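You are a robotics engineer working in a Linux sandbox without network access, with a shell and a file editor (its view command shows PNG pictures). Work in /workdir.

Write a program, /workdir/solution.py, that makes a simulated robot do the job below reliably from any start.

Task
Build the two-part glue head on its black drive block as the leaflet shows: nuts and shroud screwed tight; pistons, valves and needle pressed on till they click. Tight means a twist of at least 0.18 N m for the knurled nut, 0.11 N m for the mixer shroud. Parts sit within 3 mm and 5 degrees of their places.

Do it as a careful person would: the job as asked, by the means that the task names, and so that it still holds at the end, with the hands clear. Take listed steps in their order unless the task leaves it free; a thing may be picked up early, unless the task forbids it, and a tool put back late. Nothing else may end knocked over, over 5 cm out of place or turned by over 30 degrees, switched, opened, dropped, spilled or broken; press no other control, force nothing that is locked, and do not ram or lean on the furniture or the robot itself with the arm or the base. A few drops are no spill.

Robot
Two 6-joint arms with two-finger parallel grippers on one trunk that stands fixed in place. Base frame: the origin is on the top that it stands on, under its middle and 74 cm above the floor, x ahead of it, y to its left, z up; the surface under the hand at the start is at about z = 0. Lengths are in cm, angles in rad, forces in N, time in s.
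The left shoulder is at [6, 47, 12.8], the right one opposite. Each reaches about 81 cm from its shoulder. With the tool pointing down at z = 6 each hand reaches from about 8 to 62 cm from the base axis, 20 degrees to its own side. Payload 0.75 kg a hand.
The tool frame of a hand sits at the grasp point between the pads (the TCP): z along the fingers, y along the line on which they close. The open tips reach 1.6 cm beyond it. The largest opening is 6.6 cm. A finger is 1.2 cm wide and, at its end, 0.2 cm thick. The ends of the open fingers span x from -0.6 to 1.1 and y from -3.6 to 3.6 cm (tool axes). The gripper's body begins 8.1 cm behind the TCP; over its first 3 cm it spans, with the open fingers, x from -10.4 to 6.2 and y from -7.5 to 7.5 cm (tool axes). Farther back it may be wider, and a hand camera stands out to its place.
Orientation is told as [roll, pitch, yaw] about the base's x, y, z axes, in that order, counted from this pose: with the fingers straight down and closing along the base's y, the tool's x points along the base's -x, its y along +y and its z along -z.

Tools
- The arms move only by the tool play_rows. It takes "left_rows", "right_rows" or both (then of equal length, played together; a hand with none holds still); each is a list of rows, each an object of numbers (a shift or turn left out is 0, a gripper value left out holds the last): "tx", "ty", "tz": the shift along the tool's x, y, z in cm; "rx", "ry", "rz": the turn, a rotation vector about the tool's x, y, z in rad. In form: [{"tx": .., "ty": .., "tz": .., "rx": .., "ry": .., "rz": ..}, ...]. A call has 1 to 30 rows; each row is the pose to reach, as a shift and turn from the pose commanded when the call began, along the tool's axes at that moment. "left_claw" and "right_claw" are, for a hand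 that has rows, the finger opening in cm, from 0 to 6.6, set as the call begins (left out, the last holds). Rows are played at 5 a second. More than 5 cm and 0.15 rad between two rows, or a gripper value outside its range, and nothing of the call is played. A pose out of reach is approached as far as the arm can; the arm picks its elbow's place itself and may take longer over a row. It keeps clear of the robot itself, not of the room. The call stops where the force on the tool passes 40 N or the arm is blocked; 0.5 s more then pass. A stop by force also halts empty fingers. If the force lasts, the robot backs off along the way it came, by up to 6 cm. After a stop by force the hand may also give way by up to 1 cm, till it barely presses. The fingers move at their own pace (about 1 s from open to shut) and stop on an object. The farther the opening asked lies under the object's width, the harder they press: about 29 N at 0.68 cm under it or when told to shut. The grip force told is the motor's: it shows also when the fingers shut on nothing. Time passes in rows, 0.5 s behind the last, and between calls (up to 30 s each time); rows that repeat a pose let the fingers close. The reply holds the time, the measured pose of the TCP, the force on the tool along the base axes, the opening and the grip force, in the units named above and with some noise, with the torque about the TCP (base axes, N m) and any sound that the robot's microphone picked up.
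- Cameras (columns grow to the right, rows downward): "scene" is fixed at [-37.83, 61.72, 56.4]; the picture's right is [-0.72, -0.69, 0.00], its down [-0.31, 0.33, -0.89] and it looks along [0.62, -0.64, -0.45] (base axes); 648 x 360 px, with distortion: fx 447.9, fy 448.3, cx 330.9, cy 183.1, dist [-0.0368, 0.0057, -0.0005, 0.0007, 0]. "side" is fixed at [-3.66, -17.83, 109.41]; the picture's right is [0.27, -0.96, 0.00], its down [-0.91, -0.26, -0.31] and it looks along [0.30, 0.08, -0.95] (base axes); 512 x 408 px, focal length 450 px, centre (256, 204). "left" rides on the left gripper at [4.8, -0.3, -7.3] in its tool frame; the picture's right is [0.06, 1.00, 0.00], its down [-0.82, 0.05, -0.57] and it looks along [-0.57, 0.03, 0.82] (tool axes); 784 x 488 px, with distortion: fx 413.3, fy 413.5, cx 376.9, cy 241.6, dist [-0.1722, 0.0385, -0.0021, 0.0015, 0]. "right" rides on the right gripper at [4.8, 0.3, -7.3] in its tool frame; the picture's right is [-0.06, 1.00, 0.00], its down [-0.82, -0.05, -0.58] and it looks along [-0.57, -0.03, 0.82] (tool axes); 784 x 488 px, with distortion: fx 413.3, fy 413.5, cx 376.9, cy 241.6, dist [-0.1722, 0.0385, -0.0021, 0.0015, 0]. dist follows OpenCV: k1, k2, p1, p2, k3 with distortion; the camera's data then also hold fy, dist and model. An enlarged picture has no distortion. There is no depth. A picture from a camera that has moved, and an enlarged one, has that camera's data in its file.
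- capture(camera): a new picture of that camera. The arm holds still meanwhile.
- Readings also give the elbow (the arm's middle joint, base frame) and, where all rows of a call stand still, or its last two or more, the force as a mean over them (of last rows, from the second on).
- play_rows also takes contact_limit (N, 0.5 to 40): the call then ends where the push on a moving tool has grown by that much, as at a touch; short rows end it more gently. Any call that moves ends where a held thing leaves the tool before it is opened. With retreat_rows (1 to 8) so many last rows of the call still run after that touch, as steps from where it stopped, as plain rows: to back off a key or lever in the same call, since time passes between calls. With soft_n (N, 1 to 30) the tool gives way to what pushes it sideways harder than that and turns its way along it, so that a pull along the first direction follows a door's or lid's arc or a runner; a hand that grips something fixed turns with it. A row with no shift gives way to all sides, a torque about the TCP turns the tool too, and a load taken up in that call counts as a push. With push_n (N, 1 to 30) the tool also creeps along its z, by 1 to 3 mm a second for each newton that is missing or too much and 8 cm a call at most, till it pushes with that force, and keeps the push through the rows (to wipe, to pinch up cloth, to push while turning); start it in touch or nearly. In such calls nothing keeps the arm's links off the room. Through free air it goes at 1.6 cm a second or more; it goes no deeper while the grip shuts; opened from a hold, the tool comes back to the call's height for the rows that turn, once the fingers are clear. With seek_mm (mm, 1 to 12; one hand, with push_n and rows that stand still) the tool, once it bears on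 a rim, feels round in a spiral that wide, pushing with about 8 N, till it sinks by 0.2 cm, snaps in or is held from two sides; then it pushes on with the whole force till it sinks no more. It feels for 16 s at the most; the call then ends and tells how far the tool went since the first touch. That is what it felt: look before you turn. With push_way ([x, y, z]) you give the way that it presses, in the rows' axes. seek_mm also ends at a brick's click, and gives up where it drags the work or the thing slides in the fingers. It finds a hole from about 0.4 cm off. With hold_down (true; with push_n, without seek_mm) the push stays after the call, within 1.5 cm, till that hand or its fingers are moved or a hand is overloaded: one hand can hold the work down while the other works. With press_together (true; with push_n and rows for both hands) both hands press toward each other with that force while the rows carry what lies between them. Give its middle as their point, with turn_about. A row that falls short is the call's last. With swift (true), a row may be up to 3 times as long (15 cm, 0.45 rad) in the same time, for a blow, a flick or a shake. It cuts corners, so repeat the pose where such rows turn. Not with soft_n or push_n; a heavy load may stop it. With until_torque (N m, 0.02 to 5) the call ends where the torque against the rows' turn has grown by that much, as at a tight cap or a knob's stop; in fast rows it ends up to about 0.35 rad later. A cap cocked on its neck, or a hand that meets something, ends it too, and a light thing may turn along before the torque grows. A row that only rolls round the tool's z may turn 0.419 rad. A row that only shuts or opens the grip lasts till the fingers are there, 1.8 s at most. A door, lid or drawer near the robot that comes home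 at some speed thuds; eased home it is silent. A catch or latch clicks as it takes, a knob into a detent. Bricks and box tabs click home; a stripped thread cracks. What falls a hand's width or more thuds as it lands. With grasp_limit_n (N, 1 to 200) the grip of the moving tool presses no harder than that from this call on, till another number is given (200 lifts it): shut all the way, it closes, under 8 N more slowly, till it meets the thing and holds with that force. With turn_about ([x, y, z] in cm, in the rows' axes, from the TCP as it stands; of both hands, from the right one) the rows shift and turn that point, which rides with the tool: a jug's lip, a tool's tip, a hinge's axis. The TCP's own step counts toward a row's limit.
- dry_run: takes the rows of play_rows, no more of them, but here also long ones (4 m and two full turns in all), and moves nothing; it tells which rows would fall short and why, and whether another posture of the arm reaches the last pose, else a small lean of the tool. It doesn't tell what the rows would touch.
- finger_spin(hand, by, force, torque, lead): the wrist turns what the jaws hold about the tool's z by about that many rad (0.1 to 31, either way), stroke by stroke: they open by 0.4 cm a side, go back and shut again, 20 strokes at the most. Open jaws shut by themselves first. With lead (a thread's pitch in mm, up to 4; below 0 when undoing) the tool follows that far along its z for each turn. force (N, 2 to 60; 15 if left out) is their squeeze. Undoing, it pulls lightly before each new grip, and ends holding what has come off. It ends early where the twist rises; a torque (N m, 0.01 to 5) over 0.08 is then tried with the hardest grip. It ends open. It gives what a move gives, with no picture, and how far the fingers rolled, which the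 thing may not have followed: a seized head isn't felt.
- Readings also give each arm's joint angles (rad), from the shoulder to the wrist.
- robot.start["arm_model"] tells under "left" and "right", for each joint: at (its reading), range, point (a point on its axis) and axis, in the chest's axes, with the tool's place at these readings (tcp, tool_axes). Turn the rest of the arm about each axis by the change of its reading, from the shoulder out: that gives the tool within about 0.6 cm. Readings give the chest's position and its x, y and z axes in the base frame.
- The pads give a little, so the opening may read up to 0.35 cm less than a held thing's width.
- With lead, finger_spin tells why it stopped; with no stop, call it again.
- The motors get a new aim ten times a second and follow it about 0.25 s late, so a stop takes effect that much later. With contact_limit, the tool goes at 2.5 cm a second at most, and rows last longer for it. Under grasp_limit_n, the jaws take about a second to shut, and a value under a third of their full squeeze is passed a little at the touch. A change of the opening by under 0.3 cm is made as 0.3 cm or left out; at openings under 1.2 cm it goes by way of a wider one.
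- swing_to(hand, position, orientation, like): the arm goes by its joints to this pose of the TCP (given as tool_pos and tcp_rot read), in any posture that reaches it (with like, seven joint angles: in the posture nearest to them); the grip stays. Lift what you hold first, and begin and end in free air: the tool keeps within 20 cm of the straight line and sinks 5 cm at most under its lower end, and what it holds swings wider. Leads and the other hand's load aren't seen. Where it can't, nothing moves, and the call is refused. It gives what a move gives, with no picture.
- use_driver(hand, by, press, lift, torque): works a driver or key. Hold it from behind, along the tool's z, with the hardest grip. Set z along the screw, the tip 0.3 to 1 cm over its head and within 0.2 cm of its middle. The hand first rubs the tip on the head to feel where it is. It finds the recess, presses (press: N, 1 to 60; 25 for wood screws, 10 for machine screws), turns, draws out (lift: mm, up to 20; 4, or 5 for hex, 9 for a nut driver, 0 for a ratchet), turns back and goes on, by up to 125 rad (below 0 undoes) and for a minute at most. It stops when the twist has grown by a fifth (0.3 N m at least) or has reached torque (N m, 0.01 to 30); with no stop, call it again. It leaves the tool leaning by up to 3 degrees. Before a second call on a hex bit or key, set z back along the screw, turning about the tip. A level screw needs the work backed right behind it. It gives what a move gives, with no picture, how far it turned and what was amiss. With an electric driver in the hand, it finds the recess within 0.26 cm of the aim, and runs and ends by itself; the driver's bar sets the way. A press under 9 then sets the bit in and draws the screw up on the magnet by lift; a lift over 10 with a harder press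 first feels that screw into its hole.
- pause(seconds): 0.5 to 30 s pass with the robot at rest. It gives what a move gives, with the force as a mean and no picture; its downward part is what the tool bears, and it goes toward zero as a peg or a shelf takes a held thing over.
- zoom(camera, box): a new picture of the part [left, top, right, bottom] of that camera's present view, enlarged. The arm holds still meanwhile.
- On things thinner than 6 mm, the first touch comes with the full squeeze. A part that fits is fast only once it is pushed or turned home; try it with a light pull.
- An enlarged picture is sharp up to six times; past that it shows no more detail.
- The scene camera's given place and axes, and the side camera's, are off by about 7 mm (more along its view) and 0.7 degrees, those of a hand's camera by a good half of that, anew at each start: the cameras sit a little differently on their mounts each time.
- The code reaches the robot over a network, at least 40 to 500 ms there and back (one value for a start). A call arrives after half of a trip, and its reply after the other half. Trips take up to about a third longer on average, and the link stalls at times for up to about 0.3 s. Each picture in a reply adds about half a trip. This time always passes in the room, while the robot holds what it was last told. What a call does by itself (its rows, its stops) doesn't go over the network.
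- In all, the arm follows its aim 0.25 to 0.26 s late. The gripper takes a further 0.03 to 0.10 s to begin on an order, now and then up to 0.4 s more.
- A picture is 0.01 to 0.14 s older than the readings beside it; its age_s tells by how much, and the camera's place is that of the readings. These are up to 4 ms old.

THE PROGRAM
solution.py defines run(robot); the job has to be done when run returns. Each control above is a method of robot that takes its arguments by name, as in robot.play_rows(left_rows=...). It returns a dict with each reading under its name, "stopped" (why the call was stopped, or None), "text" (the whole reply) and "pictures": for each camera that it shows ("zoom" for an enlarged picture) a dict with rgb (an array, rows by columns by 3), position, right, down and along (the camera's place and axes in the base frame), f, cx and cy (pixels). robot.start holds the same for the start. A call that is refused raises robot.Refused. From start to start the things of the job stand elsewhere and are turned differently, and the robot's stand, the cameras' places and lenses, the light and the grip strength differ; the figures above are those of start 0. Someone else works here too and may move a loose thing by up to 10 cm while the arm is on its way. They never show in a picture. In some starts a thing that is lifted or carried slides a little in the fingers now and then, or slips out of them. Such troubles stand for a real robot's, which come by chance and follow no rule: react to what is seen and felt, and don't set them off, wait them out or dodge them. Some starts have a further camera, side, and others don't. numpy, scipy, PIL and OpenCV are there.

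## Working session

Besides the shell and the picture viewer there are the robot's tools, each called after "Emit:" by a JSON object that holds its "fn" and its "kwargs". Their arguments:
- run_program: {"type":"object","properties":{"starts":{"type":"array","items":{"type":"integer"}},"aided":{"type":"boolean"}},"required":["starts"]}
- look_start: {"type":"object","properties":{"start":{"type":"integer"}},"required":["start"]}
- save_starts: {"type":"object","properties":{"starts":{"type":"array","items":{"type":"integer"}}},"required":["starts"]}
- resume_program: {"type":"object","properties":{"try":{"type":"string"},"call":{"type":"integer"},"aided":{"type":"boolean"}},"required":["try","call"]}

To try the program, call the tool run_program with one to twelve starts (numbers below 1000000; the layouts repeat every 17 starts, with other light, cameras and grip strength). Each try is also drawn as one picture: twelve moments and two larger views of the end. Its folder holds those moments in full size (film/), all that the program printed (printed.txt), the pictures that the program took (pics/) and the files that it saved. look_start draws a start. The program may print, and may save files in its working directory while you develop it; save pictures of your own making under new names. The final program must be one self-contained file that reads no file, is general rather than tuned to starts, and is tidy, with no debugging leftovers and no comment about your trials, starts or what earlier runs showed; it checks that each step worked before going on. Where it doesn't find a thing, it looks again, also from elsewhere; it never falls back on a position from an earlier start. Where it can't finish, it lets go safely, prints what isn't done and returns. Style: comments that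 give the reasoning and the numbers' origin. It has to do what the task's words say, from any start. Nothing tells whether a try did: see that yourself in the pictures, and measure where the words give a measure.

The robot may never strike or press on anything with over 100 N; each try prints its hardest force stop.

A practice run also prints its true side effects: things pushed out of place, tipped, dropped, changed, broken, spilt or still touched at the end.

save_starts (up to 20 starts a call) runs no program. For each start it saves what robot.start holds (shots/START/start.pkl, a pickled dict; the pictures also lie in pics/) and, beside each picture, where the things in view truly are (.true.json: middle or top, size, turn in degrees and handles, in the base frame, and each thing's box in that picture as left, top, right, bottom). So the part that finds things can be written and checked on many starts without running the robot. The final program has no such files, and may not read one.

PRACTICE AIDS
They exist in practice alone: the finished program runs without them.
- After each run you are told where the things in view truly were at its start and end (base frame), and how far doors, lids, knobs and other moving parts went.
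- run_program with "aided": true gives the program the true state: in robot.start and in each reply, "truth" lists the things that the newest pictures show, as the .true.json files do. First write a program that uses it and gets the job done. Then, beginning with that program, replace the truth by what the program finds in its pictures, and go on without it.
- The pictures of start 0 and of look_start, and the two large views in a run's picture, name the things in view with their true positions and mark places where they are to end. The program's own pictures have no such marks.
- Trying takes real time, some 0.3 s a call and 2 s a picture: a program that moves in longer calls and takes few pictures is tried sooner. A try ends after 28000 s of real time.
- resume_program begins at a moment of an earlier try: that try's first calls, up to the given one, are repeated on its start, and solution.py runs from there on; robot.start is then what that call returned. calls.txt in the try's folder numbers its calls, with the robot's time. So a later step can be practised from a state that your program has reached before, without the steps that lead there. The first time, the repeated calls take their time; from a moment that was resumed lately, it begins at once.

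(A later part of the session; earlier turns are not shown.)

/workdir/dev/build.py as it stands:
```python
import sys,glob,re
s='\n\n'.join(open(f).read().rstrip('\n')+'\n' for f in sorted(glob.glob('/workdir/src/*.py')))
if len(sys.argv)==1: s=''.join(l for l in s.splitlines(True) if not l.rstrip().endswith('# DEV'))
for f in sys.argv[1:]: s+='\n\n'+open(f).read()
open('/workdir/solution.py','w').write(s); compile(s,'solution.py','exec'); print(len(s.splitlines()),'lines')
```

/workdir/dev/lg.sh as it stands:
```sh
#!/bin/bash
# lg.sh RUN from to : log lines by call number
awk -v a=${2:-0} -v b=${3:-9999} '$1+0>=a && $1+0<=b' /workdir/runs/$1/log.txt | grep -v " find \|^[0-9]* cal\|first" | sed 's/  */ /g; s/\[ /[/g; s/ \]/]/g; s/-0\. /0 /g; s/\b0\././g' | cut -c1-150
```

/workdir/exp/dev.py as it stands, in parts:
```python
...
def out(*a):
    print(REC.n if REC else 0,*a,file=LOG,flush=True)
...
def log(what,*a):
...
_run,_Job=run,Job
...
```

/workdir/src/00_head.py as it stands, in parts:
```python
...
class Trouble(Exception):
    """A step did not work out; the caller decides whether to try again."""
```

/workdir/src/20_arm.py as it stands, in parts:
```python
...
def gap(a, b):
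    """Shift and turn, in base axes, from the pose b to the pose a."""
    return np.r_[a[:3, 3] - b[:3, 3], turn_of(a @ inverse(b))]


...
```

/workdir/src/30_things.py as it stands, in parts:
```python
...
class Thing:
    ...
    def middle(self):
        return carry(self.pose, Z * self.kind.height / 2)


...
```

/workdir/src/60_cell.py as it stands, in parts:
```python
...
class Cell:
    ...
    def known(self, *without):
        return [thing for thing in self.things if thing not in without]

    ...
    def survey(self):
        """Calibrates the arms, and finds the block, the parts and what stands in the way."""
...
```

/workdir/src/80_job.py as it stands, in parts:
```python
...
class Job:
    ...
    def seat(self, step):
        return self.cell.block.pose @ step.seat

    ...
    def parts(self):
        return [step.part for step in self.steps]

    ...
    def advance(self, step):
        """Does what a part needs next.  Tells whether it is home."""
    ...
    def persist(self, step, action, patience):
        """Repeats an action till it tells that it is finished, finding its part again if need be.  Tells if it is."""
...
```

Emit:
{"fn": "run_program", "kwargs": {"starts": [137,138,139,140,141,142,143,144,145,146,147,148], "aided": false}}

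```text
start 137: the program ran to its end; ended at 2103 s after 1506 calls; force stops 0; side effects: none; picture: runs/048_start137/film.png
truly, at the start (base frame, cm): resin barrel middle [24.3, 27.1, 2.5], turned 97.0 degrees; hardener barrel middle [27.6, -9.9, 2.5], turned -47.0 degrees; manifold middle [36.1, 24.6, 3.0], turned -119.0 degrees; mixer tube middle [16.4, 0.7, 3.4], turned 49.0 degrees; large piston middle [37.3, 3.2, 0.9], turned 49.0 degrees; small piston middle [21.5, -24.3, 0.9], turned -148.0 degrees; knurled nut middle [13.5, 18.4, 1.1], turned 78.0 degrees; check valve middle [37.5, -28.0, 0.7], turned -54.0 degrees; knurled nut middle [13.3, -29.0, 1.1], turned -14.0 degrees; check valve middle [9.0, 2.0, 0.7], turned 77.0 degrees; mixer shroud middle [21.8, -13.3, 1.4], turned 55.0 degrees; dosing needle middle [39.3, 9.0, 0.6], turned -179.0 degrees; push fitting middle [57.1, -45.4, 1.8], turned -92.0 degrees; push fitting middle [57.1, -40.3, 1.8], turned -89.0 degrees; push fitting middle [57.1, -35.3, 1.8], turned -94.0 degrees; spare fitting bin middle [59.0, -40.0, 3.5], turned -88.0 degrees
truly, at the end (base frame, cm): resin barrel middle [24.5, 9.1, 5.9], turned 84.0 degrees; hardener barrel middle [24.5, 4.9, 5.9], turned 169.0 degrees; manifold middle [24.5, 7.0, 10.9], turned -90.0 degrees; mixer tube middle [24.5, 7.0, 16.4], turned 16.0 degrees; large piston middle [24.5, 9.1, 5.5], turned 47.0 degrees; small piston middle [24.5, 4.9, 5.5], turned -133.0 degrees; knurled nut middle [24.5, 13.4, 11.5], turned -8.0 degrees; check valve middle [24.5, 4.1, 10.7], turned -18.0 degrees; knurled nut middle [24.5, 0.6, 11.5], turned 46.0 degrees; check valve middle [24.5, 9.9, 10.7], turned -32.0 degrees; mixer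 shroud middle [24.5, 7.0, 15.0], turned -14.0 degrees; dosing needle middle [24.5, 7.0, 20.3], turned 37.0 degrees; push fitting middle [57.1, -40.3, 1.8], turned -89.0 degrees; push fitting middle [57.1, -45.4, 1.8], turned -92.0 degrees; push fitting middle [57.1, -35.3, 1.8], turned -94.0 degrees; peg board middle [35.0, -14.5, 0.9], turned -90.0 degrees
tback with the check valve: it leans in its hole.
Setback with the check valve: it did not go home.
Setback with the check valve: it does not go in.
Setback with the check valve: it is not seen in the fingers.
Setback with the check valve: it is not seen in the fingers.
Setback with the check valve: it did not go in.
Setback with the check valve: it did not go in.
Setback with the check valve: it did not go in.
Setback with the check valve: it did not go in.
Setback with the check valve: it does not go in.
Setback with the check valve: it did not go home.
Setback with the check valve: it did not go in.
Setback with the check valve: it leans in its hole.
Setback with the check valve: it leans in its hole.
Setback with the check valve: it does not go in.
Setback with the check valve: it leans in its hole.
Setback with the check valve: it did not go in.
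Setback with the check valve: it did not go in.
Setback with the check valve: it did not go in.
Setback with the check valve: it did not go in.
Setback with the check valve: it did not go in.
Setback with the check valve: it did not go in.
Setback with the check valve: it does not go in.
Setback with the check valve: it did not go in.
Setback with the check valve: it did not go in.
Setback with the check valve: it leans in its hole.
Setback with the check valve: it leans in its hole.
Setback with the check valve: it does not go in.
Setback with the check valve: it did not go in.
Setback with the check valve: it did not go in.
Setback with the check valve: it leans in its hole.
Setback with the check valve: it did not go in.
Setback with the check valve: it does not go in.
Setback with the check valve: it is not seen in the fingers.
Setback with the check valve: it is not seen in the fingers.
Setback with the check valve: it did not go in.
Setback with the check valve: it did not go in.
Setback with the check valve: it did not go in.
Setback with the check valve: it has slid too far in the fingers.
Setback with the check valve: it is not where it was.
Setback with the check valve: it did not go in.
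Setback with the mixer tube: it did not go in.
Setback with the mixer tube: it did not go in.
Setback with the mixer tube: it did not go in.
Setback with the mixer tube: it did not go in.
Setback with the mixer tube: it does not go in.
Setback with the dosing needle: it did not go home.
Setback with the dosing needle: it did not go home.
Setback with the dosing needle: it slides off its seat.
The glue head is built.

start 138: the program ran to its end; ended at 1154 s after 623 calls; force stops 0; side effects: none; picture: runs/048_start138/film.png
truly, at the start (base frame, cm): resin barrel middle [22.4, 39.5, 2.5], turned -178.0 degrees; hardener barrel middle [23.4, -16.4, 2.5], turned 121.0 degrees; manifold middle [29.1, 19.8, 3.0], turned -92.0 degrees; mixer tube middle [13.0, -18.7, 3.4], turned -12.0 degrees; large piston middle [12.3, 36.8, 0.9], turned -11.0 degrees; small piston middle [14.4, 23.5, 0.9], turned -82.0 degrees; knurled nut middle [0.4, 26.7, 1.1], turned 15.0 degrees; check valve middle [23.3, -24.5, 0.7], turned 109.0 degrees; knurled nut middle [6.0, -31.6, 1.1], turned 118.0 degrees; check valve middle [13.6, 8.4, 0.7], turned -157.0 degrees; mixer shroud middle [26.7, 0.4, 1.4], turned 71.0 degrees; dosing needle middle [33.0, -2.0, 0.6], turned -102.0 degrees; push fitting middle [52.1, -45.3, 1.8], turned -89.0 degrees; push fitting middle [52.1, -50.4, 1.8], turned -92.0 degrees; push fitting middle [52.1, -40.3, 1.8], turned -94.0 degrees; spare fitting bin middle [54.0, -45.0, 3.5], turned -88.0 degrees
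truly, at the end (base frame, cm): resin barrel middle [19.5, 4.1, 5.9], turned 95.0 degrees; hardener barrel middle [19.5, -0.1, 5.9], turned 1.0 degrees; manifold middle [19.5, 2.0, 10.9], turned -90.0 degrees; mixer tube middle [19.5, 2.0, 16.4], turned -65.0 degrees; large piston middle [19.5, 4.1, 5.5], turned 36.0 degrees; small piston middle [19.5, -0.1, 5.5], turned -71.0 degrees; knurled nut middle [19.5, 8.4, 11.5], turned -59.0 degrees; check valve middle [19.5, -0.9, 10.7], turned 74.0 degrees; knurled nut middle [19.5, -4.4, 11.5], turned 97.0 degrees; check valve middle [19.5, 4.9, 10.7], turned -91.0 degrees; mixer shroud middle [19.5, 2.0, 15.0], turned 158.0 degrees; dosing needle middle [19.5, 2.0, 20.3], turned 15.0 degrees; push fitting middle [52.1, -45.3, 1.8], turned -89.0 degrees; push fitting middle [52.1, -40.3, 1.8], turned -94.0 degrees; push fitting middle [52.1, -50.4, 1.8], turned -92.0 degrees; spare fitting bin middle [54.0, -45.0, 3.5], turned -88.0 degrees
Setback with the small piston: it did not go in.
Setback with the mixer shroud: it slipped out of the fingers.
The glue head is built.

start 139: the program ran to its end; ended at 981 s after 558 calls; force stops 0; side effects: none; picture: runs/048_start139/film.png
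truly, at the start (base frame, cm): resin barrel middle [34.5, 8.3, 2.5], turned -90.0 degrees; hardener barrel middle [9.1, -6.3, 2.5], turned -2.0 degrees; manifold middle [26.3, 30.4, 3.0], turned -21.0 degrees; mixer tube middle [20.8, -3.0, 4.2], turned 64.0 degrees; large piston middle [37.2, -5.6, 0.9], turned -147.0 degrees; small piston middle [22.2, -23.8, 0.9], turned 168.0 degrees; knurled nut middle [11.1, 13.7, 1.1], turned -24.0 degrees; check valve middle [42.3, -22.6, 0.7], turned 30.0 degrees; knurled nut middle [32.2, -42.9, 1.1], turned 84.0 degrees; check valve middle [30.8, -12.9, 0.7], turned 94.0 degrees; mixer shroud middle [33.6, -36.8, 1.4], turned 176.0 degrees; dosing needle middle [41.7, -4.1, 0.6], turned 78.0 degrees; peg board middle [35.0, -24.5, 0.9], turned -90.0 degrees; leaflet middle [56.1, 6.8, 13.3], turned -85.0 degrees
truly, at the end (base frame, cm): resin barrel middle [24.5, -0.9, 5.9], turned -97.0 degrees; hardener barrel middle [24.5, -5.1, 5.9], turned 131.0 degrees; manifold middle [24.5, -3.0, 10.9], turned -90.0 degrees; mixer tube middle [24.5, -3.0, 16.4], turned 137.0 degrees; large piston middle [24.5, -0.9, 5.5], turned -135.0 degrees; small piston middle [24.5, -5.1, 5.5], turned -179.0 degrees; knurled nut middle [24.5, 3.4, 11.5], turned -35.0 degrees; check valve middle [24.5, -5.9, 10.7], turned 40.0 degrees; knurled nut middle [24.5, -9.4, 11.5], turned 123.0 degrees; check valve middle [24.5, -0.1, 10.7], turned 68.0 degrees; mixer shroud middle [24.5, -3.0, 15.0], turned -44.0 degrees; dosing needle middle [24.5, -3.0, 20.3], turned -11.0 degrees; peg board middle [35.0, -24.5, 0.9], turned -90.0 degrees; push fitting middle [57.1, -45.3, 1.8], turned -94.0 degrees; push fitting middle [57.1, -50.3, 1.8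], turned -89.0 degrees; push fitting middle [57.1, -55.4, 1.8], turned -92.0 degrees
Setback with the knurled nut: it is not where it was.
Setback with the check valve: it slipped out of the fingers.
The glue head is built.

start 140: the program ran to its end; ended at 962 s after 548 calls; force stops 0; side effects: none; picture: runs/048_start140/film.png
truly, at the start (base frame, cm): resin barrel middle [14.7, 23.2, 2.5], turned -98.0 degrees; hardener barrel middle [35.7, -9.9, 2.5], turned -3.0 degrees; manifold middle [36.4, 20.8, 3.0], turned 93.0 degrees; mixer tube middle [13.2, -3.6, 3.4], turned -24.0 degrees; large piston middle [15.8, -10.7, 0.9], turned -21.0 degrees; small piston middle [36.9, 4.9, 0.9], turned -120.0 degrees; knurled nut middle [23.9, 21.2, 1.1], turned 89.0 degrees; check valve middle [32.2, -4.3, 0.7], turned 101.0 degrees; knurled nut middle [5.3, -13.4, 1.1], turned 160.0 degrees; check valve middle [44.8, -30.6, 0.7], turned 162.0 degrees; mixer shroud middle [27.5, -37.4, 1.4], turned 2.0 degrees; dosing needle middle [39.5, -31.5, 0.6], turned -131.0 degrees; peg board middle [35.0, -24.5, 0.9], turned -90.0 degrees; leaflet middle [53.7, -2.7, 13.3], turned -85.0 degrees; parts box middle [61.7, 38.3, 2.3], turned -87.0 degrees
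truly, at the end (base frame, cm): resin barrel middle [24.5, -0.9, 5.9], turned -106.0 degrees; hardener barrel middle [24.5, -5.1, 5.9], turned 8.0 degrees; manifold middle [24.5, -3.0, 10.9], turned -90.0 degrees; mixer tube middle [24.5, -3.0, 16.4], turned -96.0 degrees; large piston middle [24.5, -0.9, 5.5], turned 99.0 degrees; small piston middle [24.5, -5.1, 5.5], turned -144.0 degrees; knurled nut middle [24.5, 3.4, 11.5], turned 58.0 degrees; check valve middle [24.5, -0.1, 10.7], turned 81.0 degrees; knurled nut middle [24.5, -9.4, 11.5], turned 174.0 degrees; check valve middle [24.5, -5.9, 10.7], turned 49.0 degrees; mixer shroud middle [24.5, -3.0, 15.0], turned 6.0 degrees; dosing needle middle [24.5, -3.0, 20.3], turned -36.0 degrees; peg board middle [35.0, -24.5, 0.9], turned -90.0 degrees; push fitting middle [57.1, -45.3, 1.8], turned -94.0 degrees; push fitting middle [57.1, -50.3, 1.8], turned -89.0 degrees; push fitting middle [57.1, -55.4, 1.8], turned -92.0 degrees
The glue head is built.

start 141: the program ran to its end; ended at 1015 s after 553 calls; force stops 0; side effects: none; picture: runs/048_start141/film.png
truly, at the start (base frame, cm): resin barrel middle [5.9, 21.3, 2.5], turned 38.0 degrees; hardener barrel middle [12.2, -18.4, 2.5], turned 14.0 degrees; manifold middle [26.8, 34.4, 3.0], turned -75.0 degrees; mixer tube middle [34.5, 27.4, 3.4], turned 147.0 degrees; large piston middle [15.5, 8.2, 0.9], turned -49.0 degrees; small piston middle [33.5, -7.2, 0.9], turned -23.0 degrees; knurled nut middle [32.7, 21.8, 1.1], turned 138.0 degrees; check valve middle [13.5, 1.0, 0.7], turned -47.0 degrees; knurled nut middle [33.2, -19.4, 1.1], turned -28.0 degrees; check valve middle [18.2, -5.7, 0.7], turned 118.0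 degrees; mixer shroud middle [30.9, -28.2, 1.4], turned 23.0 degrees; dosing needle middle [35.1, 10.5, 0.6], turned 42.0 degrees; push fitting middle [57.1, -45.4, 1.8], turned -92.0 degrees; push fitting middle [57.1, -40.3, 1.8], turned -89.0 degrees; push fitting middle [57.1, -35.3, 1.8], turned -94.0 degrees; spare fitting bin middle [59.0, -40.0, 3.5], turned -88.0 degrees
truly, at the end (base frame, cm): resin barrel middle [24.5, 9.1, 5.9], turned -16.0 degrees; hardener barrel middle [24.5, 4.9, 5.9], turned -72.0 degrees; manifold middle [24.5, 7.0, 10.9], turned -90.0 degrees; mixer tube middle [24.5, 7.0, 16.4], turned 122.0 degrees; large piston middle [24.5, 9.1, 5.5], turned -105.0 degrees; small piston middle [24.5, 4.9, 5.5], turned -13.0 degrees; knurled nut middle [24.5, 13.4, 11.5], turned 74.0 degrees; check valve middle [24.5, 9.9, 10.7], turned -99.0 degrees; knurled nut middle [24.5, 0.6, 11.5], turned -30.0 degrees; check valve middle [24.5, 4.1, 10.7], turned 84.0 degrees; mixer shroud middle [24.5, 7.0, 15.0], turned -22.0 degrees; dosing needle middle [24.5, 7.0, 20.3], turned 32.0 degrees; push fitting middle [57.1, -40.3, 1.8], turned -89.0 degrees; push fitting middle [57.1, -45.4, 1.8], turned -92.0 degrees; peg board middle [26.2, -17.1, 0.9], turned -92.0 degrees; push fitting middle [57.1, -35.3, 1.8], turned -94.0 degrees
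The glue head is built.

start 142: the program ran to its end; ended at 975 s after 540 calls; force stops 0; side effects: none; picture: runs/048_start142/film.png
truly, at the start (base frame, cm): resin barrel middle [15.7, 25.0, 2.5], turned -27.0 degrees; hardener barrel middle [37.7, -26.2, 2.5], turned 15.0 degrees; manifold middle [32.0, 20.5, 3.0], turned -111.0 degrees; mixer tube middle [32.2, 1.2, 3.4], turned -9.0 degrees; large piston middle [11.5, 17.3, 0.9], turned -115.0 degrees; small piston middle [8.8, -2.2, 0.9], turned 152.0 degrees; knurled nut middle [15.0, 7.9, 1.1], turned 82.0 degrees; check valve middle [27.9, -12.3, 0.7], turned -141.0 degrees; knurled nut middle [26.7, -44.5, 1.1], turned 102.0 degrees; check valve middle [35.9, -7.6, 0.7], turned -40.0 degrees; mixer shroud middle [33.8, -17.3, 1.4], turned 93.0 degrees; dosing needle middle [27.4, 3.8, 0.6], turned -154.0 degrees; leaflet middle [53.0, -5.0, 13.3], turned -90.0 degrees; peg board middle [30.0, -29.5, 0.9], turned -90.0 degrees; parts box middle [56.7, 33.3, 2.3], turned -87.0 degrees
truly, at the end (base frame, cm): resin barrel middle [19.5, -5.9, 5.9], turned 123.0 degrees; hardener barrel middle [19.5, -10.1, 5.9], turned 49.0 degrees; manifold middle [19.5, -8.0, 10.9], turned -90.0 degrees; mixer tube middle [19.5, -8.0, 16.4], turned -8.0 degrees; large piston middle [19.5, -5.9, 5.5], turned 4.0 degrees; small piston middle [19.5, -10.1, 5.5], turned -123.0 degrees; knurled nut middle [19.5, -1.6, 11.5], turned 14.0 degrees; check valve middle [19.5, -10.9, 10.7], turned 34.0 degrees; knurled nut middle [19.5, -14.4, 11.5], turned 148.0 degrees; check valve middle [19.5, -5.1, 10.7], turned -6.0 degrees; mixer shroud middle [19.5, -8.0, 15.0], turned -9.0 degrees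; dosing needle middle [19.5, -8.0, 20.3], turned 39.0 degrees; peg board middle [30.0, -29.5, 0.9], turned -90.0 degrees; push fitting middle [52.1, -50.3, 1.8], turned -94.0 degrees; push fitting middle [52.1, -55.3, 1.8], turned -89.0 degrees; push fitting middle [55.8, -49.8, 1.8], turned -85.0 degrees
Setback with the small piston: it is not where it was.
The glue head is built.

start 143: the program ran to its end; ended at 1010 s after 545 calls; force stops 0; side effects: none; picture: runs/048_start143/film.png
truly, at the start (base frame, cm): resin barrel middle [27.4, 24.4, 2.5], turned -67.0 degrees; hardener barrel middle [42.4, -27.3, 2.5], turned 55.0 degrees; manifold middle [25.8, 12.2, 3.0], turned 104.0 degrees; mixer tube middle [22.7, -11.6, 3.4], turned -126.0 degrees; large piston middle [21.3, 35.4, 0.9], turned -171.0 degrees; small piston middle [10.9, 11.8, 0.9], turned -35.0 degrees; knurled nut middle [6.1, 26.6, 1.1], turned 77.0 degrees; check valve middle [28.2, 0.5, 0.7], turned 102.0 degrees; knurled nut middle [35.9, -24.9, 1.1], turned -14.0 degrees; check valve middle [22.6, -38.5, 0.7], turned 124.0 degrees; mixer shroud middle [23.1, -28.1, 1.4], turned 170.0 degrees; dosing needle middle [7.2, -31.1, 0.6], turned 61.0 degrees; leaflet middle [50.4, 1.3, 13.3], turned -96.0 degrees; peg board middle [30.0, -19.5, 0.9], turned -90.0 degrees; push fitting middle [52.1, -40.3, 1.8], turned -94.0 degrees; push fitting middle [55.8, -39.8, 1.8], turned -85.0 degrees
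truly, at the end (base frame, cm): resin barrel middle [19.5, 4.1, 5.9], turned -73.0 degrees; hardener barrel middle [19.5, -0.1, 5.9], turned 155.0 degrees; manifold middle [19.5, 2.0, 10.9], turned -90.0 degrees; mixer tube middle [19.5, 2.0, 16.4], turned -135.0 degrees; large piston middle [19.5, 4.1, 5.5], turned 154.0 degrees; small piston middle [19.5, -0.1, 5.5], turned -24.0 degrees; knurled nut middle [19.5, 8.4, 11.5], turned 9.0 degrees; check valve middle [19.5, 4.9, 10.7], turned -118.0 degrees; knurled nut middle [19.5, -4.4, 11.5], turned -71.0 degrees; check valve middle [19.5, -0.9, 10.7], turned 28.0 degrees; mixer shroud middle [19.5, 2.0, 15.0], turned -21.0 degrees; dosing needle middle [19.5, 2.0, 20.3], turned -57.0 degrees; push fitting middle [52.1, -40.3, 1.8], turned -94.0 degrees; push fitting middle [52.1, -45.3, 1.8], turned -89.0 degrees; push fitting middle [52.1, -50.4, 1.8], turned -92.0 degrees; peg board middle [30.0, -19.5, 0.9], turned -90.0 degrees
Setback with the knurled nut: it is not where it was.
Setback with the check valve: it slipped out of the fingers.
The glue head is built.

start 144: the program ran to its end; ended at 1084 s after 568 calls; force stops 0; side effects: none; picture: runs/048_start144/film.png
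truly, at the start (base frame, cm): resin barrel middle [8.0, 22.5, 2.5], turned 108.0 degrees; hardener barrel middle [41.8, -33.3, 2.5], turned -11.0 degrees; manifold middle [29.3, 12.9, 3.0], turned -76.0 degrees; mixer tube middle [27.0, -37.4, 3.4], turned -107.0 degrees; large piston middle [20.2, 31.1, 0.9], turned 106.0 degrees; small piston middle [23.2, -17.7, 0.9], turned -170.0 degrees; knurled nut middle [3.9, 7.4, 1.1], turned 32.0 degrees; check valve middle [39.1, 12.0, 0.7], turned -170.0 degrees; knurled nut middle [14.9, -6.1, 1.1], turned -142.0 degrees; check valve middle [39.2, -2.3, 0.7], turned -111.0 degrees; mixer shroud middle [40.0, 3.0, 1.4], turned -165.0 degrees; dosing needle middle [5.8, -8.1, 0.6], turned 16.0 degrees; peg board middle [35.0, -24.5, 0.9], turned -90.0 degrees; leaflet middle [56.8, 4.0, 13.3], turned -86.0 degrees
truly, at the end (base frame, cm): resin barrel middle [24.5, -0.9, 5.9], turned -155.0 degrees; hardener barrel middle [24.5, -5.1, 5.9], turned 35.0 degrees; manifold middle [24.5, -3.1, 10.9], turned -90.0 degrees; mixer tube middle [24.5, -3.1, 16.4], turned -58.0 degrees; large piston middle [24.5, -0.9, 5.5], turned 84.0 degrees; small piston middle [24.5, -5.1, 5.5], turned -149.0 degrees; knurled nut middle [24.5, 3.4, 11.5], turned -27.0 degrees; check valve middle [24.5, -0.1, 10.7], turned -85.0 degrees; knurled nut middle [24.5, -9.4, 11.5], turned 115.0 degrees; check valve middle [24.5, -5.9, 10.7], turned 136.0 degrees; mixer shroud middle [24.5, -3.1, 15.0], turned 2.0 degrees; dosing needle middle [24.5, -3.1, 20.3], turned 0.0 degrees; peg board middle [35.0, -24.5, 0.9], turned -90.0 degrees; push fitting middle [57.1, -45.3, 1.8], turned -94.0 degrees; push fitting middle [57.1, -50.3, 1.8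], turned -89.0 degrees; push fitting middle [57.1, -55.4, 1.8], turned -92.0 degrees
The glue head is built.

start 145: the program ran to its end; ended at 1015 s after 547 calls; force stops 0; side effects: none; picture: runs/048_start145/film.png
truly, at the start (base frame, cm): resin barrel middle [4.5, 24.7, 2.5], turned -27.0 degrees; hardener barrel middle [29.7, 0.7, 2.5], turned 169.0 degrees; manifold middle [31.3, 11.9, 3.0], turned 73.0 degrees; mixer tube middle [16.3, -26.8, 3.4], turned 67.0 degrees; large piston middle [18.6, 25.9, 0.9], turned -33.0 degrees; small piston middle [11.5, -7.6, 0.9], turned -11.0 degrees; knurled nut middle [24.9, 24.3, 1.1], turned -56.0 degrees; check valve middle [14.9, -19.2, 0.7], turned 30.0 degrees; knurled nut middle [23.3, -18.8, 1.1], turned 132.0 degrees; check valve middle [2.0, -27.2, 0.7], turned -143.0 degrees; mixer shroud middle [22.5, -9.4, 1.7], turned -20.0 degrees; dosing needle middle [23.0, -23.3, 0.6], turned 155.0 degrees; leaflet middle [50.2, -6.1, 13.3], turned -94.0 degrees; peg board middle [30.0, -19.5, 0.9], turned -90.0 degrees
truly, at the end (base frame, cm): resin barrel middle [19.5, 4.1, 5.9], turned -102.0 degrees; hardener barrel middle [19.5, -0.1, 5.9], turned 166.0 degrees; manifold middle [19.5, 2.0, 10.9], turned -90.0 degrees; mixer tube middle [19.5, 2.0, 16.4], turned -22.0 degrees; large piston middle [19.5, 4.1, 5.5], turned -33.0 degrees; small piston middle [19.5, -0.1, 5.5], turned -5.0 degrees; knurled nut middle [19.5, 8.4, 11.5], turned -106.0 degrees; check valve middle [19.5, 4.9, 10.7], turned -52.0 degrees; knurled nut middle [19.5, -4.4, 11.5], turned 125.0 degrees; check valve middle [19.5, -0.9, 10.7], turned 85.0 degrees; mixer shroud middle [19.5, 2.0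, 15.0], turned -4.0 degrees; dosing needle middle [19.5, 2.0, 20.3], turned -20.0 degrees; push fitting middle [52.1, -40.3, 1.8], turned -94.0 degrees; push fitting middle [52.1, -45.3, 1.8], turned -89.0 degrees; push fitting middle [52.1, -50.4, 1.8], turned -92.0 degrees; peg board middle [30.0, -19.5, 0.9], turned -90.0 degrees
Setback with the small piston: it is not where it was.
The glue head is built.

start 146: the program ran to its end; ended at 956 s after 548 calls; force stops 0; side effects: none; picture: runs/048_start146/film.png
truly, at the start (base frame, cm): resin barrel middle [33.8, 16.4, 2.5], turned -102.0 degrees; hardener barrel middle [38.9, 0.7, 2.5], turned -47.0 degrees; manifold middle [27.2, 38.7, 3.0], turned 29.0 degrees; mixer tube middle [24.6, -5.2, 3.4], turned -172.0 degrees; large piston middle [22.6, 29.0, 0.9], turned -36.0 degrees; small piston middle [9.4, 0.1, 0.9], turned 145.0 degrees; knurled nut middle [6.7, 31.7, 1.1], turned 18.0 degrees; check valve middle [19.7, -13.3, 0.7], turned 169.0 degrees; knurled nut middle [14.3, -28.0, 1.1], turned 56.0 degrees; check valve middle [38.8, 7.4, 0.7], turned -124.0 degrees; mixer shroud middle [43.1, -17.1, 1.4], turned -107.0 degrees; dosing needle middle [26.1, -18.3, 0.6], turned -105.0 degrees; leaflet middle [55.3, 17.2, 13.3], turned -95.0 degrees; push fitting middle [57.1, -45.4, 1.8], turned -92.0 degrees; push fitting middle [57.1, -40.3, 1.8], turned -89.0 degrees; push fitting middle [57.1, -35.3, 1.8], turned -94.0 degrees
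truly, at the end (base frame, cm): resin barrel middle [24.5, 9.1, 5.9], turned -127.0 degrees; hardener barrel middle [24.5, 4.9, 5.9], turned 169.0 degrees; manifold middle [24.5, 7.0, 10.9], turned -90.0 degrees; mixer tube middle [24.5, 7.0, 16.4], turned 46.0 degrees; large piston middle [24.5, 9.1, 5.5], turned -47.0 degrees; small piston middle [24.5, 4.9, 5.5], turned 37.0 degrees; knurled nut middle [24.5, 13.4, 11.5], turned -27.0 degrees; check valve middle [24.5, 4.1, 10.7], turned -114.0 degrees; knurled nut middle [24.5, 0.6, 11.5], turned 45.0 degrees; check valve middle [24.5, 9.9, 10.7], turned -55.0 degrees; mixer shroud middle [24.5, 7.0, 15.0], turned -89.0 degrees; dosing needle middle [24.5, 7.0, 20.3], turned -43.0 degrees; push fitting middle [57.1, -40.3, 1.8], turned -89.0 degrees; push fitting middle [57.1, -45.4, 1.8], turned -92.0 degrees; push fitting middle [57.1, -35.3, 1.8], turned -94.0 degrees; peg board middle [35.0, -14.5, 0.9], turned -90.0 degrees
Setback with the check valve: it leans in its hole.
Setback with the dosing needle: it did not go in.
The glue head is built.

start 147: the program ran to its end; ended at 1020 s after 617 calls; force stops 0; side effects: none; picture: runs/048_start147/film.png
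truly, at the start (base frame, cm): resin barrel middle [28.1, 11.3, 2.5], turned -82.0 degrees; hardener barrel middle [29.6, -35.8, 2.5], turned -70.0 degrees; manifold middle [17.4, 29.8, 3.0], turned 147.0 degrees; mixer tube middle [36.3, -16.2, 4.2], turned 81.0 degrees; large piston middle [11.8, 19.8, 0.9], turned 21.0 degrees; small piston middle [32.2, 6.5, 0.9], turned 9.0 degrees; knurled nut middle [9.8, -8.2, 1.1], turned 39.0 degrees; check valve middle [12.8, 8.5, 0.7], turned -34.0 degrees; knurled nut middle [18.9, -45.4, 1.1], turned 92.0 degrees; check valve middle [21.6, -20.0, 0.7], turned -89.0 degrees; mixer shroud middle [23.0, -16.6, 1.4], turned -97.0 degrees; dosing needle middle [14.7, -25.6, 0.6], turned 32.0 degrees; peg board middle [34.9, -14.5, 0.9], turned -96.0 degrees; leaflet middle [50.3, -8.9, 13.3], turned -91.0 degrees; parts box middle [57.1, 49.8, 2.3], turned -90.0 degrees; parts box middle [56.7, 38.3, 2.3], turned -87.0 degrees
truly, at the end (base frame, cm): resin barrel middle [19.5, -0.9, 5.9], turned -60.0 degrees; hardener barrel middle [19.5, -5.1, 5.9], turned -32.0 degrees; manifold middle [19.5, -3.0, 10.9], turned -90.0 degrees; mixer tube middle [19.5, -3.0, 16.4], turned 104.0 degrees; large piston middle [19.5, -0.9, 5.5], turned 9.0 degrees; small piston middle [19.5, -5.1, 5.5], turned 84.0 degrees; knurled nut middle [19.5, 3.4, 11.5], turned 61.0 degrees; check valve middle [19.5, -0.1, 10.7], turned 85.0 degrees; knurled nut middle [19.5, -9.4, 11.5], turned 110.0 degrees; check valve middle [19.5, -5.9, 10.7], turned 133.0 degrees; mixer shroud middle [19.5, -3.0, 15.0], turned -174.0 degrees; dosing needle middle [19.5, -3.0, 20.3], turned -7.0 degrees; push fitting middle [52.1, -45.3, 1.8], turned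 -94.0 degrees; push fitting middle [52.1, -50.3, 1.8], turned -89.0 degrees; spare fitting bin middle [54.0, -50.0, 3.5], turned -88.0 degrees; push fitting middle [55.8, -44.8, 1.8], turned -85.0 degrees
Setback with the large piston: it did not go in.
The glue head is built.

start 148: the program ran to its end; ended at 1207 s after 565 calls; force stops 0; side effects: none; picture: runs/048_start148/film.png
truly, at the start (base frame, cm): resin barrel middle [33.2, 22.5, 2.5], turned -103.0 degrees; hardener barrel middle [0.1, -22.1, 2.5], turned 147.0 degrees; manifold middle [24.5, 27.6, 3.0], turned -98.0 degrees; mixer tube middle [35.5, 5.6, 3.4], turned 52.0 degrees; large piston middle [35.4, 15.2, 0.9], turned 18.0 degrees; small piston middle [10.5, -8.8, 0.9], turned -90.0 degrees; knurled nut middle [14.9, 17.5, 1.1], turned 117.0 degrees; check valve middle [31.7, -6.2, 0.7], turned -122.0 degrees; knurled nut middle [7.6, -13.3, 1.1], turned -65.0 degrees; check valve middle [11.8, -22.9, 0.7], turned -151.0 degrees; mixer shroud middle [22.1, -35.3, 1.4], turned -85.0 degrees; dosing needle middle [16.3, -15.3, 0.6], turned -31.0 degrees; peg board middle [30.0, -19.5, 0.9], turned -90.0 degrees; leaflet middle [50.0, 14.3, 13.3], turned -89.0 degrees; push fitting middle [52.1, -40.3, 1.8], turned -94.0 degrees
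truly, at the end (base frame, cm): resin barrel middle [19.5, 4.1, 5.9], turned -110.0 degrees; hardener barrel middle [19.5, -0.1, 5.9], turned 79.0 degrees; manifold middle [19.5, 2.0, 10.9], turned -90.0 degrees; mixer tube middle [19.5, 2.0, 16.4], turned 75.0 degrees; large piston middle [19.5, 4.1, 5.5], turned 3.0 degrees; small piston middle [19.5, -0.1, 5.5], turned -74.0 degrees; knurled nut middle [19.5, 8.4, 11.5], turned 35.0 degrees; check valve middle [19.5, 4.9, 10.7], turned -4.0 degrees; knurled nut middle [19.5, -4.4, 11.5], turned -89.0 degrees; check valve middle [19.5, -0.9, 10.7], turned 116.0 degrees; mixer shroud middle [19.5, 2.0, 15.0], turned -39.0 degrees; dosing needle middle [19.5, 2.0, 20.3], turned 11.0 degrees; push fitting middle [52.1, -40.3, 1.8], turned -94.0 degrees; push fitting middle [52.1, -45.3, 1.8], turned -89.0 degrees; push fitting middle [52.1, -50.4, 1.8], turned -92.0 degrees; spare fitting bin middle [54.0, -45.0, 3.5], turned -88.0 degrees
Setback with the check valve: it leans in its hole.
Setback with the mixer shroud: it is not where it was.
The glue head is built.
```

```bash
cd /workdir; sed 's/Setback with the //' runs/048_start137/printed.txt | uniq -c | head -20; ls runs/048_start137/pics | grep png | tr '\n' ' ' | sed 's/.png//g; s/_left/L/g; s/_right/R/g'
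```

```text
      4 large piston: it did not go in.
      1 large piston: it does not go in.
      1 large piston: it did not go in.
      1 large piston: it slides off its seat.
      1 knurled nut: it slipped out of the fingers.
      2 check valve: it did not go in.
      2 check valve: it leans in its hole.
      1 check valve: it does not go in.
      2 check valve: it did not go in.
      1 check valve: it leans in its hole.
      1 check valve: it did not go home.
      1 check valve: it does not go in.
      2 check valve: it is not seen in the fingers.
      4 check valve: it did not go in.
      1 check valve: it does not go in.
      1 check valve: it did not go home.
      1 check valve: it did not go in.
      2 check valve: it leans in its hole.
      1 check valve: it does not go in.
      1 check valve: it leans in its hole.
000L 000R 000_scene 000_side 002L 005L 007L 010L 012L 014L 017L 019L 021L 024L 026L 028L 031L 035R 037R 039R 042R 044R 047R 049R 052R 054R 057R 059R 061R 064R 068L 072R 075R 079L 081L 084L 092L 1019L 1027L 1044L 1061L 1075L 108L 1097L 1106L 1117L 1129L 1142L 1167L 1174L 1176L 1178L 1180L 1191L 1200L 1215L 1228L 1240L 124L 1252L 1254L 1256L 1259R 1268R 1277R 1285R 1299R 1314L 1325L 1336L 1354L 1370L 137L 1394L 1402L 1417L 1420R 1428R 1437R 1446R 1464L 1500L 1509L 1526L 1544L 1558L 162L 170L 186L 201L 222R 229R 254L 262L 276L 279R 287R 306R 309L 319L 331L 333L 343L 358L 396R 406R 408R 410R 412R 420R 428R 436R 452L 498L 511L 521L 528L 537L 544L 561L 576L 590L 617L 625L 635L 650L 666L 693L 702L 704L 706L 708L 720L 730L 745L 756L 769L 792L 800L 813L 828L 841L 864L 871L 873L 887L 899L 915L 931R 940R 951L 958L 968L 983L 997L 
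```

View /workdir/runs/048_start137/film.png

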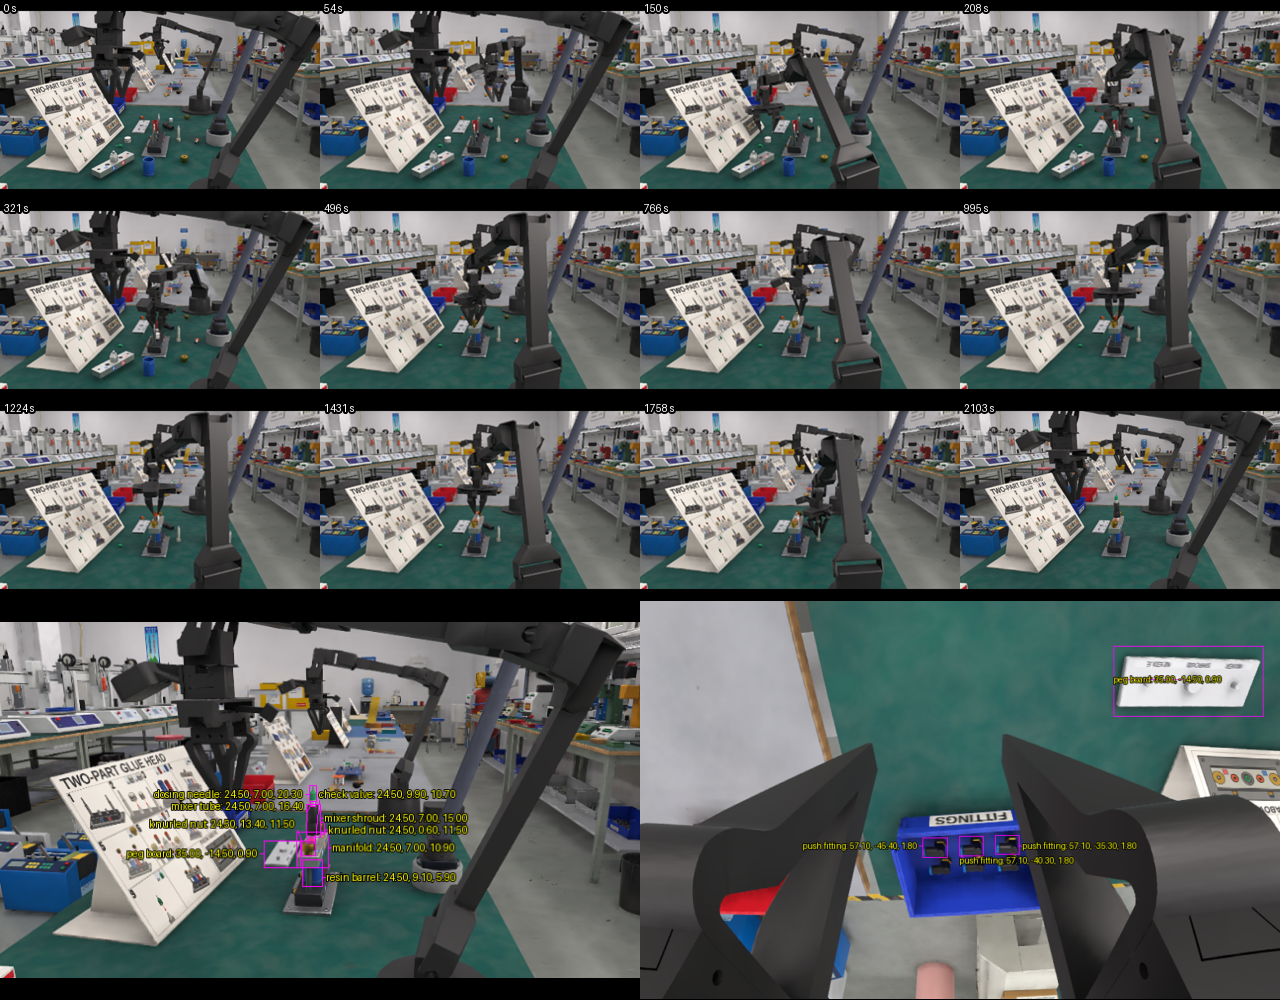

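```bash
cd /workdir; cat > exp/first.py <<'EOF'
# experiment: only the first steps
def _build(self):
    cell=self.cell; cell.survey()
    for step in self.steps:
        step.part=max((t for t in cell.known(*self.parts()) if t.kind is step.kind),key=lambda t:t.middle[1])
    log('surveyed',self)
    for a in cell.arms: out(a.side,'off',a.true.offsets*1000,'upper',a.true.upper,a.true.fore,'sh',gap(a.true.shoulder,a.chain.shoulder)*[1,1,1,1000,1000,1000],'mount',gap(a.mount,a.told_mount)*[1,1,1,1000,1000,1000])
    for step in self.steps[:3]:
        if not self.persist(step,lambda:self.advance(step),1): raise Trouble(f'{step.kind.name}')
        step.part.pose=self.seat(step); log('done',self,step)
    raise Trouble('experiment ends')
_Job.build=_build
EOF
python3 dev/build.py exp/dev.py exp/first.py
```

```text
2280 lines
```

Emit:
{"fn": "run_program", "kwargs": {"starts": [137], "aided": true}}

```text
start 137: the program ran to its end; ended at 311 s after 189 calls; force stops 0; side effects: none; picture: runs/049_start137/film.png
truly, at the start (base frame, cm): resin barrel middle [24.3, 27.1, 2.5], turned 97.0 degrees; hardener barrel middle [27.6, -9.9, 2.5], turned -47.0 degrees; manifold middle [36.1, 24.6, 3.0], turned -119.0 degrees; mixer tube middle [16.4, 0.7, 3.4], turned 49.0 degrees; large piston middle [37.3, 3.2, 0.9], turned 49.0 degrees; small piston middle [21.5, -24.3, 0.9], turned -148.0 degrees; knurled nut middle [13.5, 18.4, 1.1], turned 78.0 degrees; check valve middle [37.5, -28.0, 0.7], turned -54.0 degrees; knurled nut middle [13.3, -29.0, 1.1], turned -14.0 degrees; check valve middle [9.0, 2.0, 0.7], turned 77.0 degrees; mixer shroud middle [21.8, -13.3, 1.4], turned 55.0 degrees; dosing needle middle [39.3, 9.0, 0.6],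 turned -179.0 degrees; push fitting middle [57.1, -45.4, 1.8], turned -92.0 degrees; push fitting middle [57.1, -40.3, 1.8], turned -89.0 degrees; push fitting middle [57.1, -35.3, 1.8], turned -94.0 degrees; spare fitting bin middle [59.0, -40.0, 3.5], turned -88.0 degrees
truly, at the end (base frame, cm): resin barrel middle [24.5, 9.1, 5.9], turned 85.0 degrees; hardener barrel middle [27.6, -9.9, 2.5], turned -47.0 degrees; manifold middle [36.1, 24.6, 3.0], turned -119.0 degrees; mixer tube middle [16.4, 0.7, 3.4], turned 49.0 degrees; large piston middle [24.5, 9.1, 5.5], turned 49.0 degrees; small piston middle [24.5, 4.9, 5.5], turned -160.0 degrees; knurled nut middle [13.5, 18.4, 1.1], turned 78.0 degrees; check valve middle [37.5, -28.0, 0.7], turned -54.0 degrees; knurled nut middle [13.3, -29.0, 1.1], turned -14.0 degrees; check valve middle [9.0, 2.0, 0.7], turned 77.0 degrees; mixer shroud middle [21.8, -13.3, 1.4], turned 55.0 degrees; dosing needle middle [39.3, 9.0, 0.6], turned -179.0 degrees; push fitting middle [57.1, -40.3, 1.8], turned -89.0 degrees; push fitting middle [57.1, -45.4, 1.8], turned -92.0 degrees; push fitting middle [57.1, -35.3, 1.8], turned -94.0 degrees; peg board middle [35.0, -14.5, 0.9], turned -90.0 degrees
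Setback with the large piston: it did not go in.
Setback with the large piston: it did not go in.
Setback with the small piston: it is not where it was.
Stopped: experiment ends.
Not done: hardener barrel, manifold, knurled nut, knurled nut, check valve, check valve, mixer tube, mixer shroud, dosing needle
done 3 calls 189 cpu 54 83:it did not go in|95:it did not go in|116:it is not where it was
```

```bash
cd /workdir; cp dev/final_v3.py solution.py; bash dev/lg.sh 049_start137 0 400 | cut -c1-200 | grep -v "^[0-9]* find" | head -90
```

```text
63 surveyed at 113.0 block [25.04 7.] cpu 43
63 left off [16.79 -4.45 3.17 -42.99 -48.03 -42.2] upper [6. . 29.92] 29.926309134730023 sh [-.01 -.16 -.2 -.92 4.79 -.3] mount [-.52 .02 -.86 -.49 1.
63 right off [-4.77 4.94 1.2 2.79 -17.34 12.17] upper [6. . 29.95] 29.963424043535916 sh [.01 .16 -.06 -3.37 -5.15 -.08] mount [.59 .3 -.8 -1.02 -4.85
63 PLAN large piston [37.73 3.15 .81] left lean 0 cost 1.7 (.7 .6) seat
66 before q .62 a 70 [0 . -.03] [0 0 .] err [-.1 .01 -.12] tilt 0/0 
70 gripped 2.59 [-.04 .05 .07] B 1
73 in hand q .61 a 75 [-.43 .04 -.17] [. -1.1 .] err [. 0 -.14] tilt 1/0 
73 anchor q .50 a 180 [-.07 -.03 .04] [. .2 .1] 
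80 entry [.04 .02 1.08] [1.3 .6] B 0 2.59 
81 entry [-.02 -.13 1.09] [1. .5] B -1 2.59 
82 down [-.02 -.13 1.07] [-.8 -.3] B -0 2.59 
83 shove [-.03 -.07 1.06] [-.5 -.2] B 10 2.59 
83 TROUBLE Trouble('it did not go in')
87 in hand q .61 a 75 [. 0 -.02] [.1 -.9 .] err [-.05 .04 -.18] tilt 1/0 
87 anchor q .50 a 193 [-.06 -.04 .03] [-.1 .1 .] 
92 entry [-.01 -.02 1.07] [.2 .] B 2 2.59 
93 entry [. -.02 1.07] [-.1 .] B 7 2.59 
94 down [. -.01 1.07] [-.3 -.1] B 12 2.59 
95 shove [. -.01 1.06] [-.4 -.1] B 8 2.59 
95 TROUBLE Trouble('it did not go in')
99 in hand q .61 a 75 [0 0 .] [. -.2 .] err [.01 .01 -.19] tilt 0/1 
99 anchor q .51 a 192 [-.06 -.04 .05] [-.1 .1 .1] 
105 entry [.06 .03 1.13] [. -.1] B -0 2.59 
106 entry [.09 -.05 1.01] [-.1 -.1] B 1 2.59 
107 down [.2 -.1 .5] [-.5 -.3] B -1 2.59 
108 press 9 [.24 -.09 .29] [-.6 -.3] B 7 2.59 
109 press 12 [.24 -.08 .28] [-.8 -.5] B 11 2.59 
110 ! heard: snap
110 press 15 [.25 -.11 .21] [-1. -.6] B 12 2.59 CLICK
113 DONE large piston 191.2
113 PLAN small piston [21.89 -24.16 .81] right lean 0 cost 2.3 (.7 1.1) seat
116 before q .01 a 58 [0 -.05 .] [0 . .] err [-6.03 -1.6 -.09] tilt 0/0 
116 TROUBLE Lost('it is not where it was')
120 PLAN small piston [29.74 -22.02 .81] right lean 125 * cost 14.0 (1.6 1.6) ('lay', array([23.09, -29.3]))
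123 FLIPPED
123 before q .52 a 65 [-.05 .02 -.01] [0 -.1 .] err [-.04 .12 -.1] tilt 0/0 
123 PLAN small piston [29.68 -22. .8] right lean 0 cost 2.6 (.8 1.2) seat
125 before q .71 a 57 [.07 -.04 -.] [. 0 .] err [.03 .08 -.1] tilt 0/0 
139 gripped 1.81 [-.03 .05 .05] B 3
142 in hand q .70 a 71 [.02 -.04 -.02] [.2 -.6 .] err [0 .04 -.08] tilt 1/0 
142 anchor q .52 a 229 [.04 0 .01] [. .1 -.2] 
153 entry [-.04 -.17 1.22] [-.4 .4] B -4 1.81 
154 entry [-.04 -.17 1.2] [-.4 .5] B -3 1.81 
155 down [.07 .02 .66] [. -.2] B -2 1.81 
156 press 9 [.01 -.06 .09] [-.5 .] B 5 1.81 
157 press 12 [.01 -.05 .07] [-.3 -.] B 11 1.81 
158 ! heard: snap
158 press 15 [-.01 -.02 -.01] [0 -.1] B 13 1.81 CLICK
161 DONE small piston 269.6
161 PLAN resin barrel [24.87 27. 2.47] left lean 0 cost 1.6 (.2 1.4) seat
164 before q .59 a 82 [.03 -.01 -.11] [-.1 -.1 -.] err [-.02 -.1 -.14] tilt 0/0 
169 gripped 3.49 [.03 .04 .14] B 3
172 in hand q .46 a 91 [-.39 .04 .39] [.3 -.6 -.] err [-.06 -.05 -.78] tilt 1/0 
172 anchor q .52 a 141 [-.08 .04 .02] [.1 .2 .1] 
177 entry [.02 .04 2.92] [-.1 -.] B -3 3.49 
178 entry [-.11 0 2.92] [-.1 .] B -4 3.49 
179 down [.07 -.21 2.75] [-.6 -.2] B -1 3.49 
180 shove [.02 .09 2.46] [.1 -.1] B 2 3.49 
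181 down [.31 -.2 .45] [-.7 -.6] B -0 3.49 
182 shove [.22 -.04 .23] [-.3 -.2] B 1 3.49 
183 press 7 [.23 -.03 .18] [-.2 -.2] B 1 3.49 
184 press 11 [.25 -.07 -.05] [-.4 -.3] B 4 3.49 
188 seated q .61 a 73 [-.07 -.02 -.1] [.1 . .] err [-.07 -.03 -.13] tilt 0/0 c .67
188 DONE resin barrel 307.1
```

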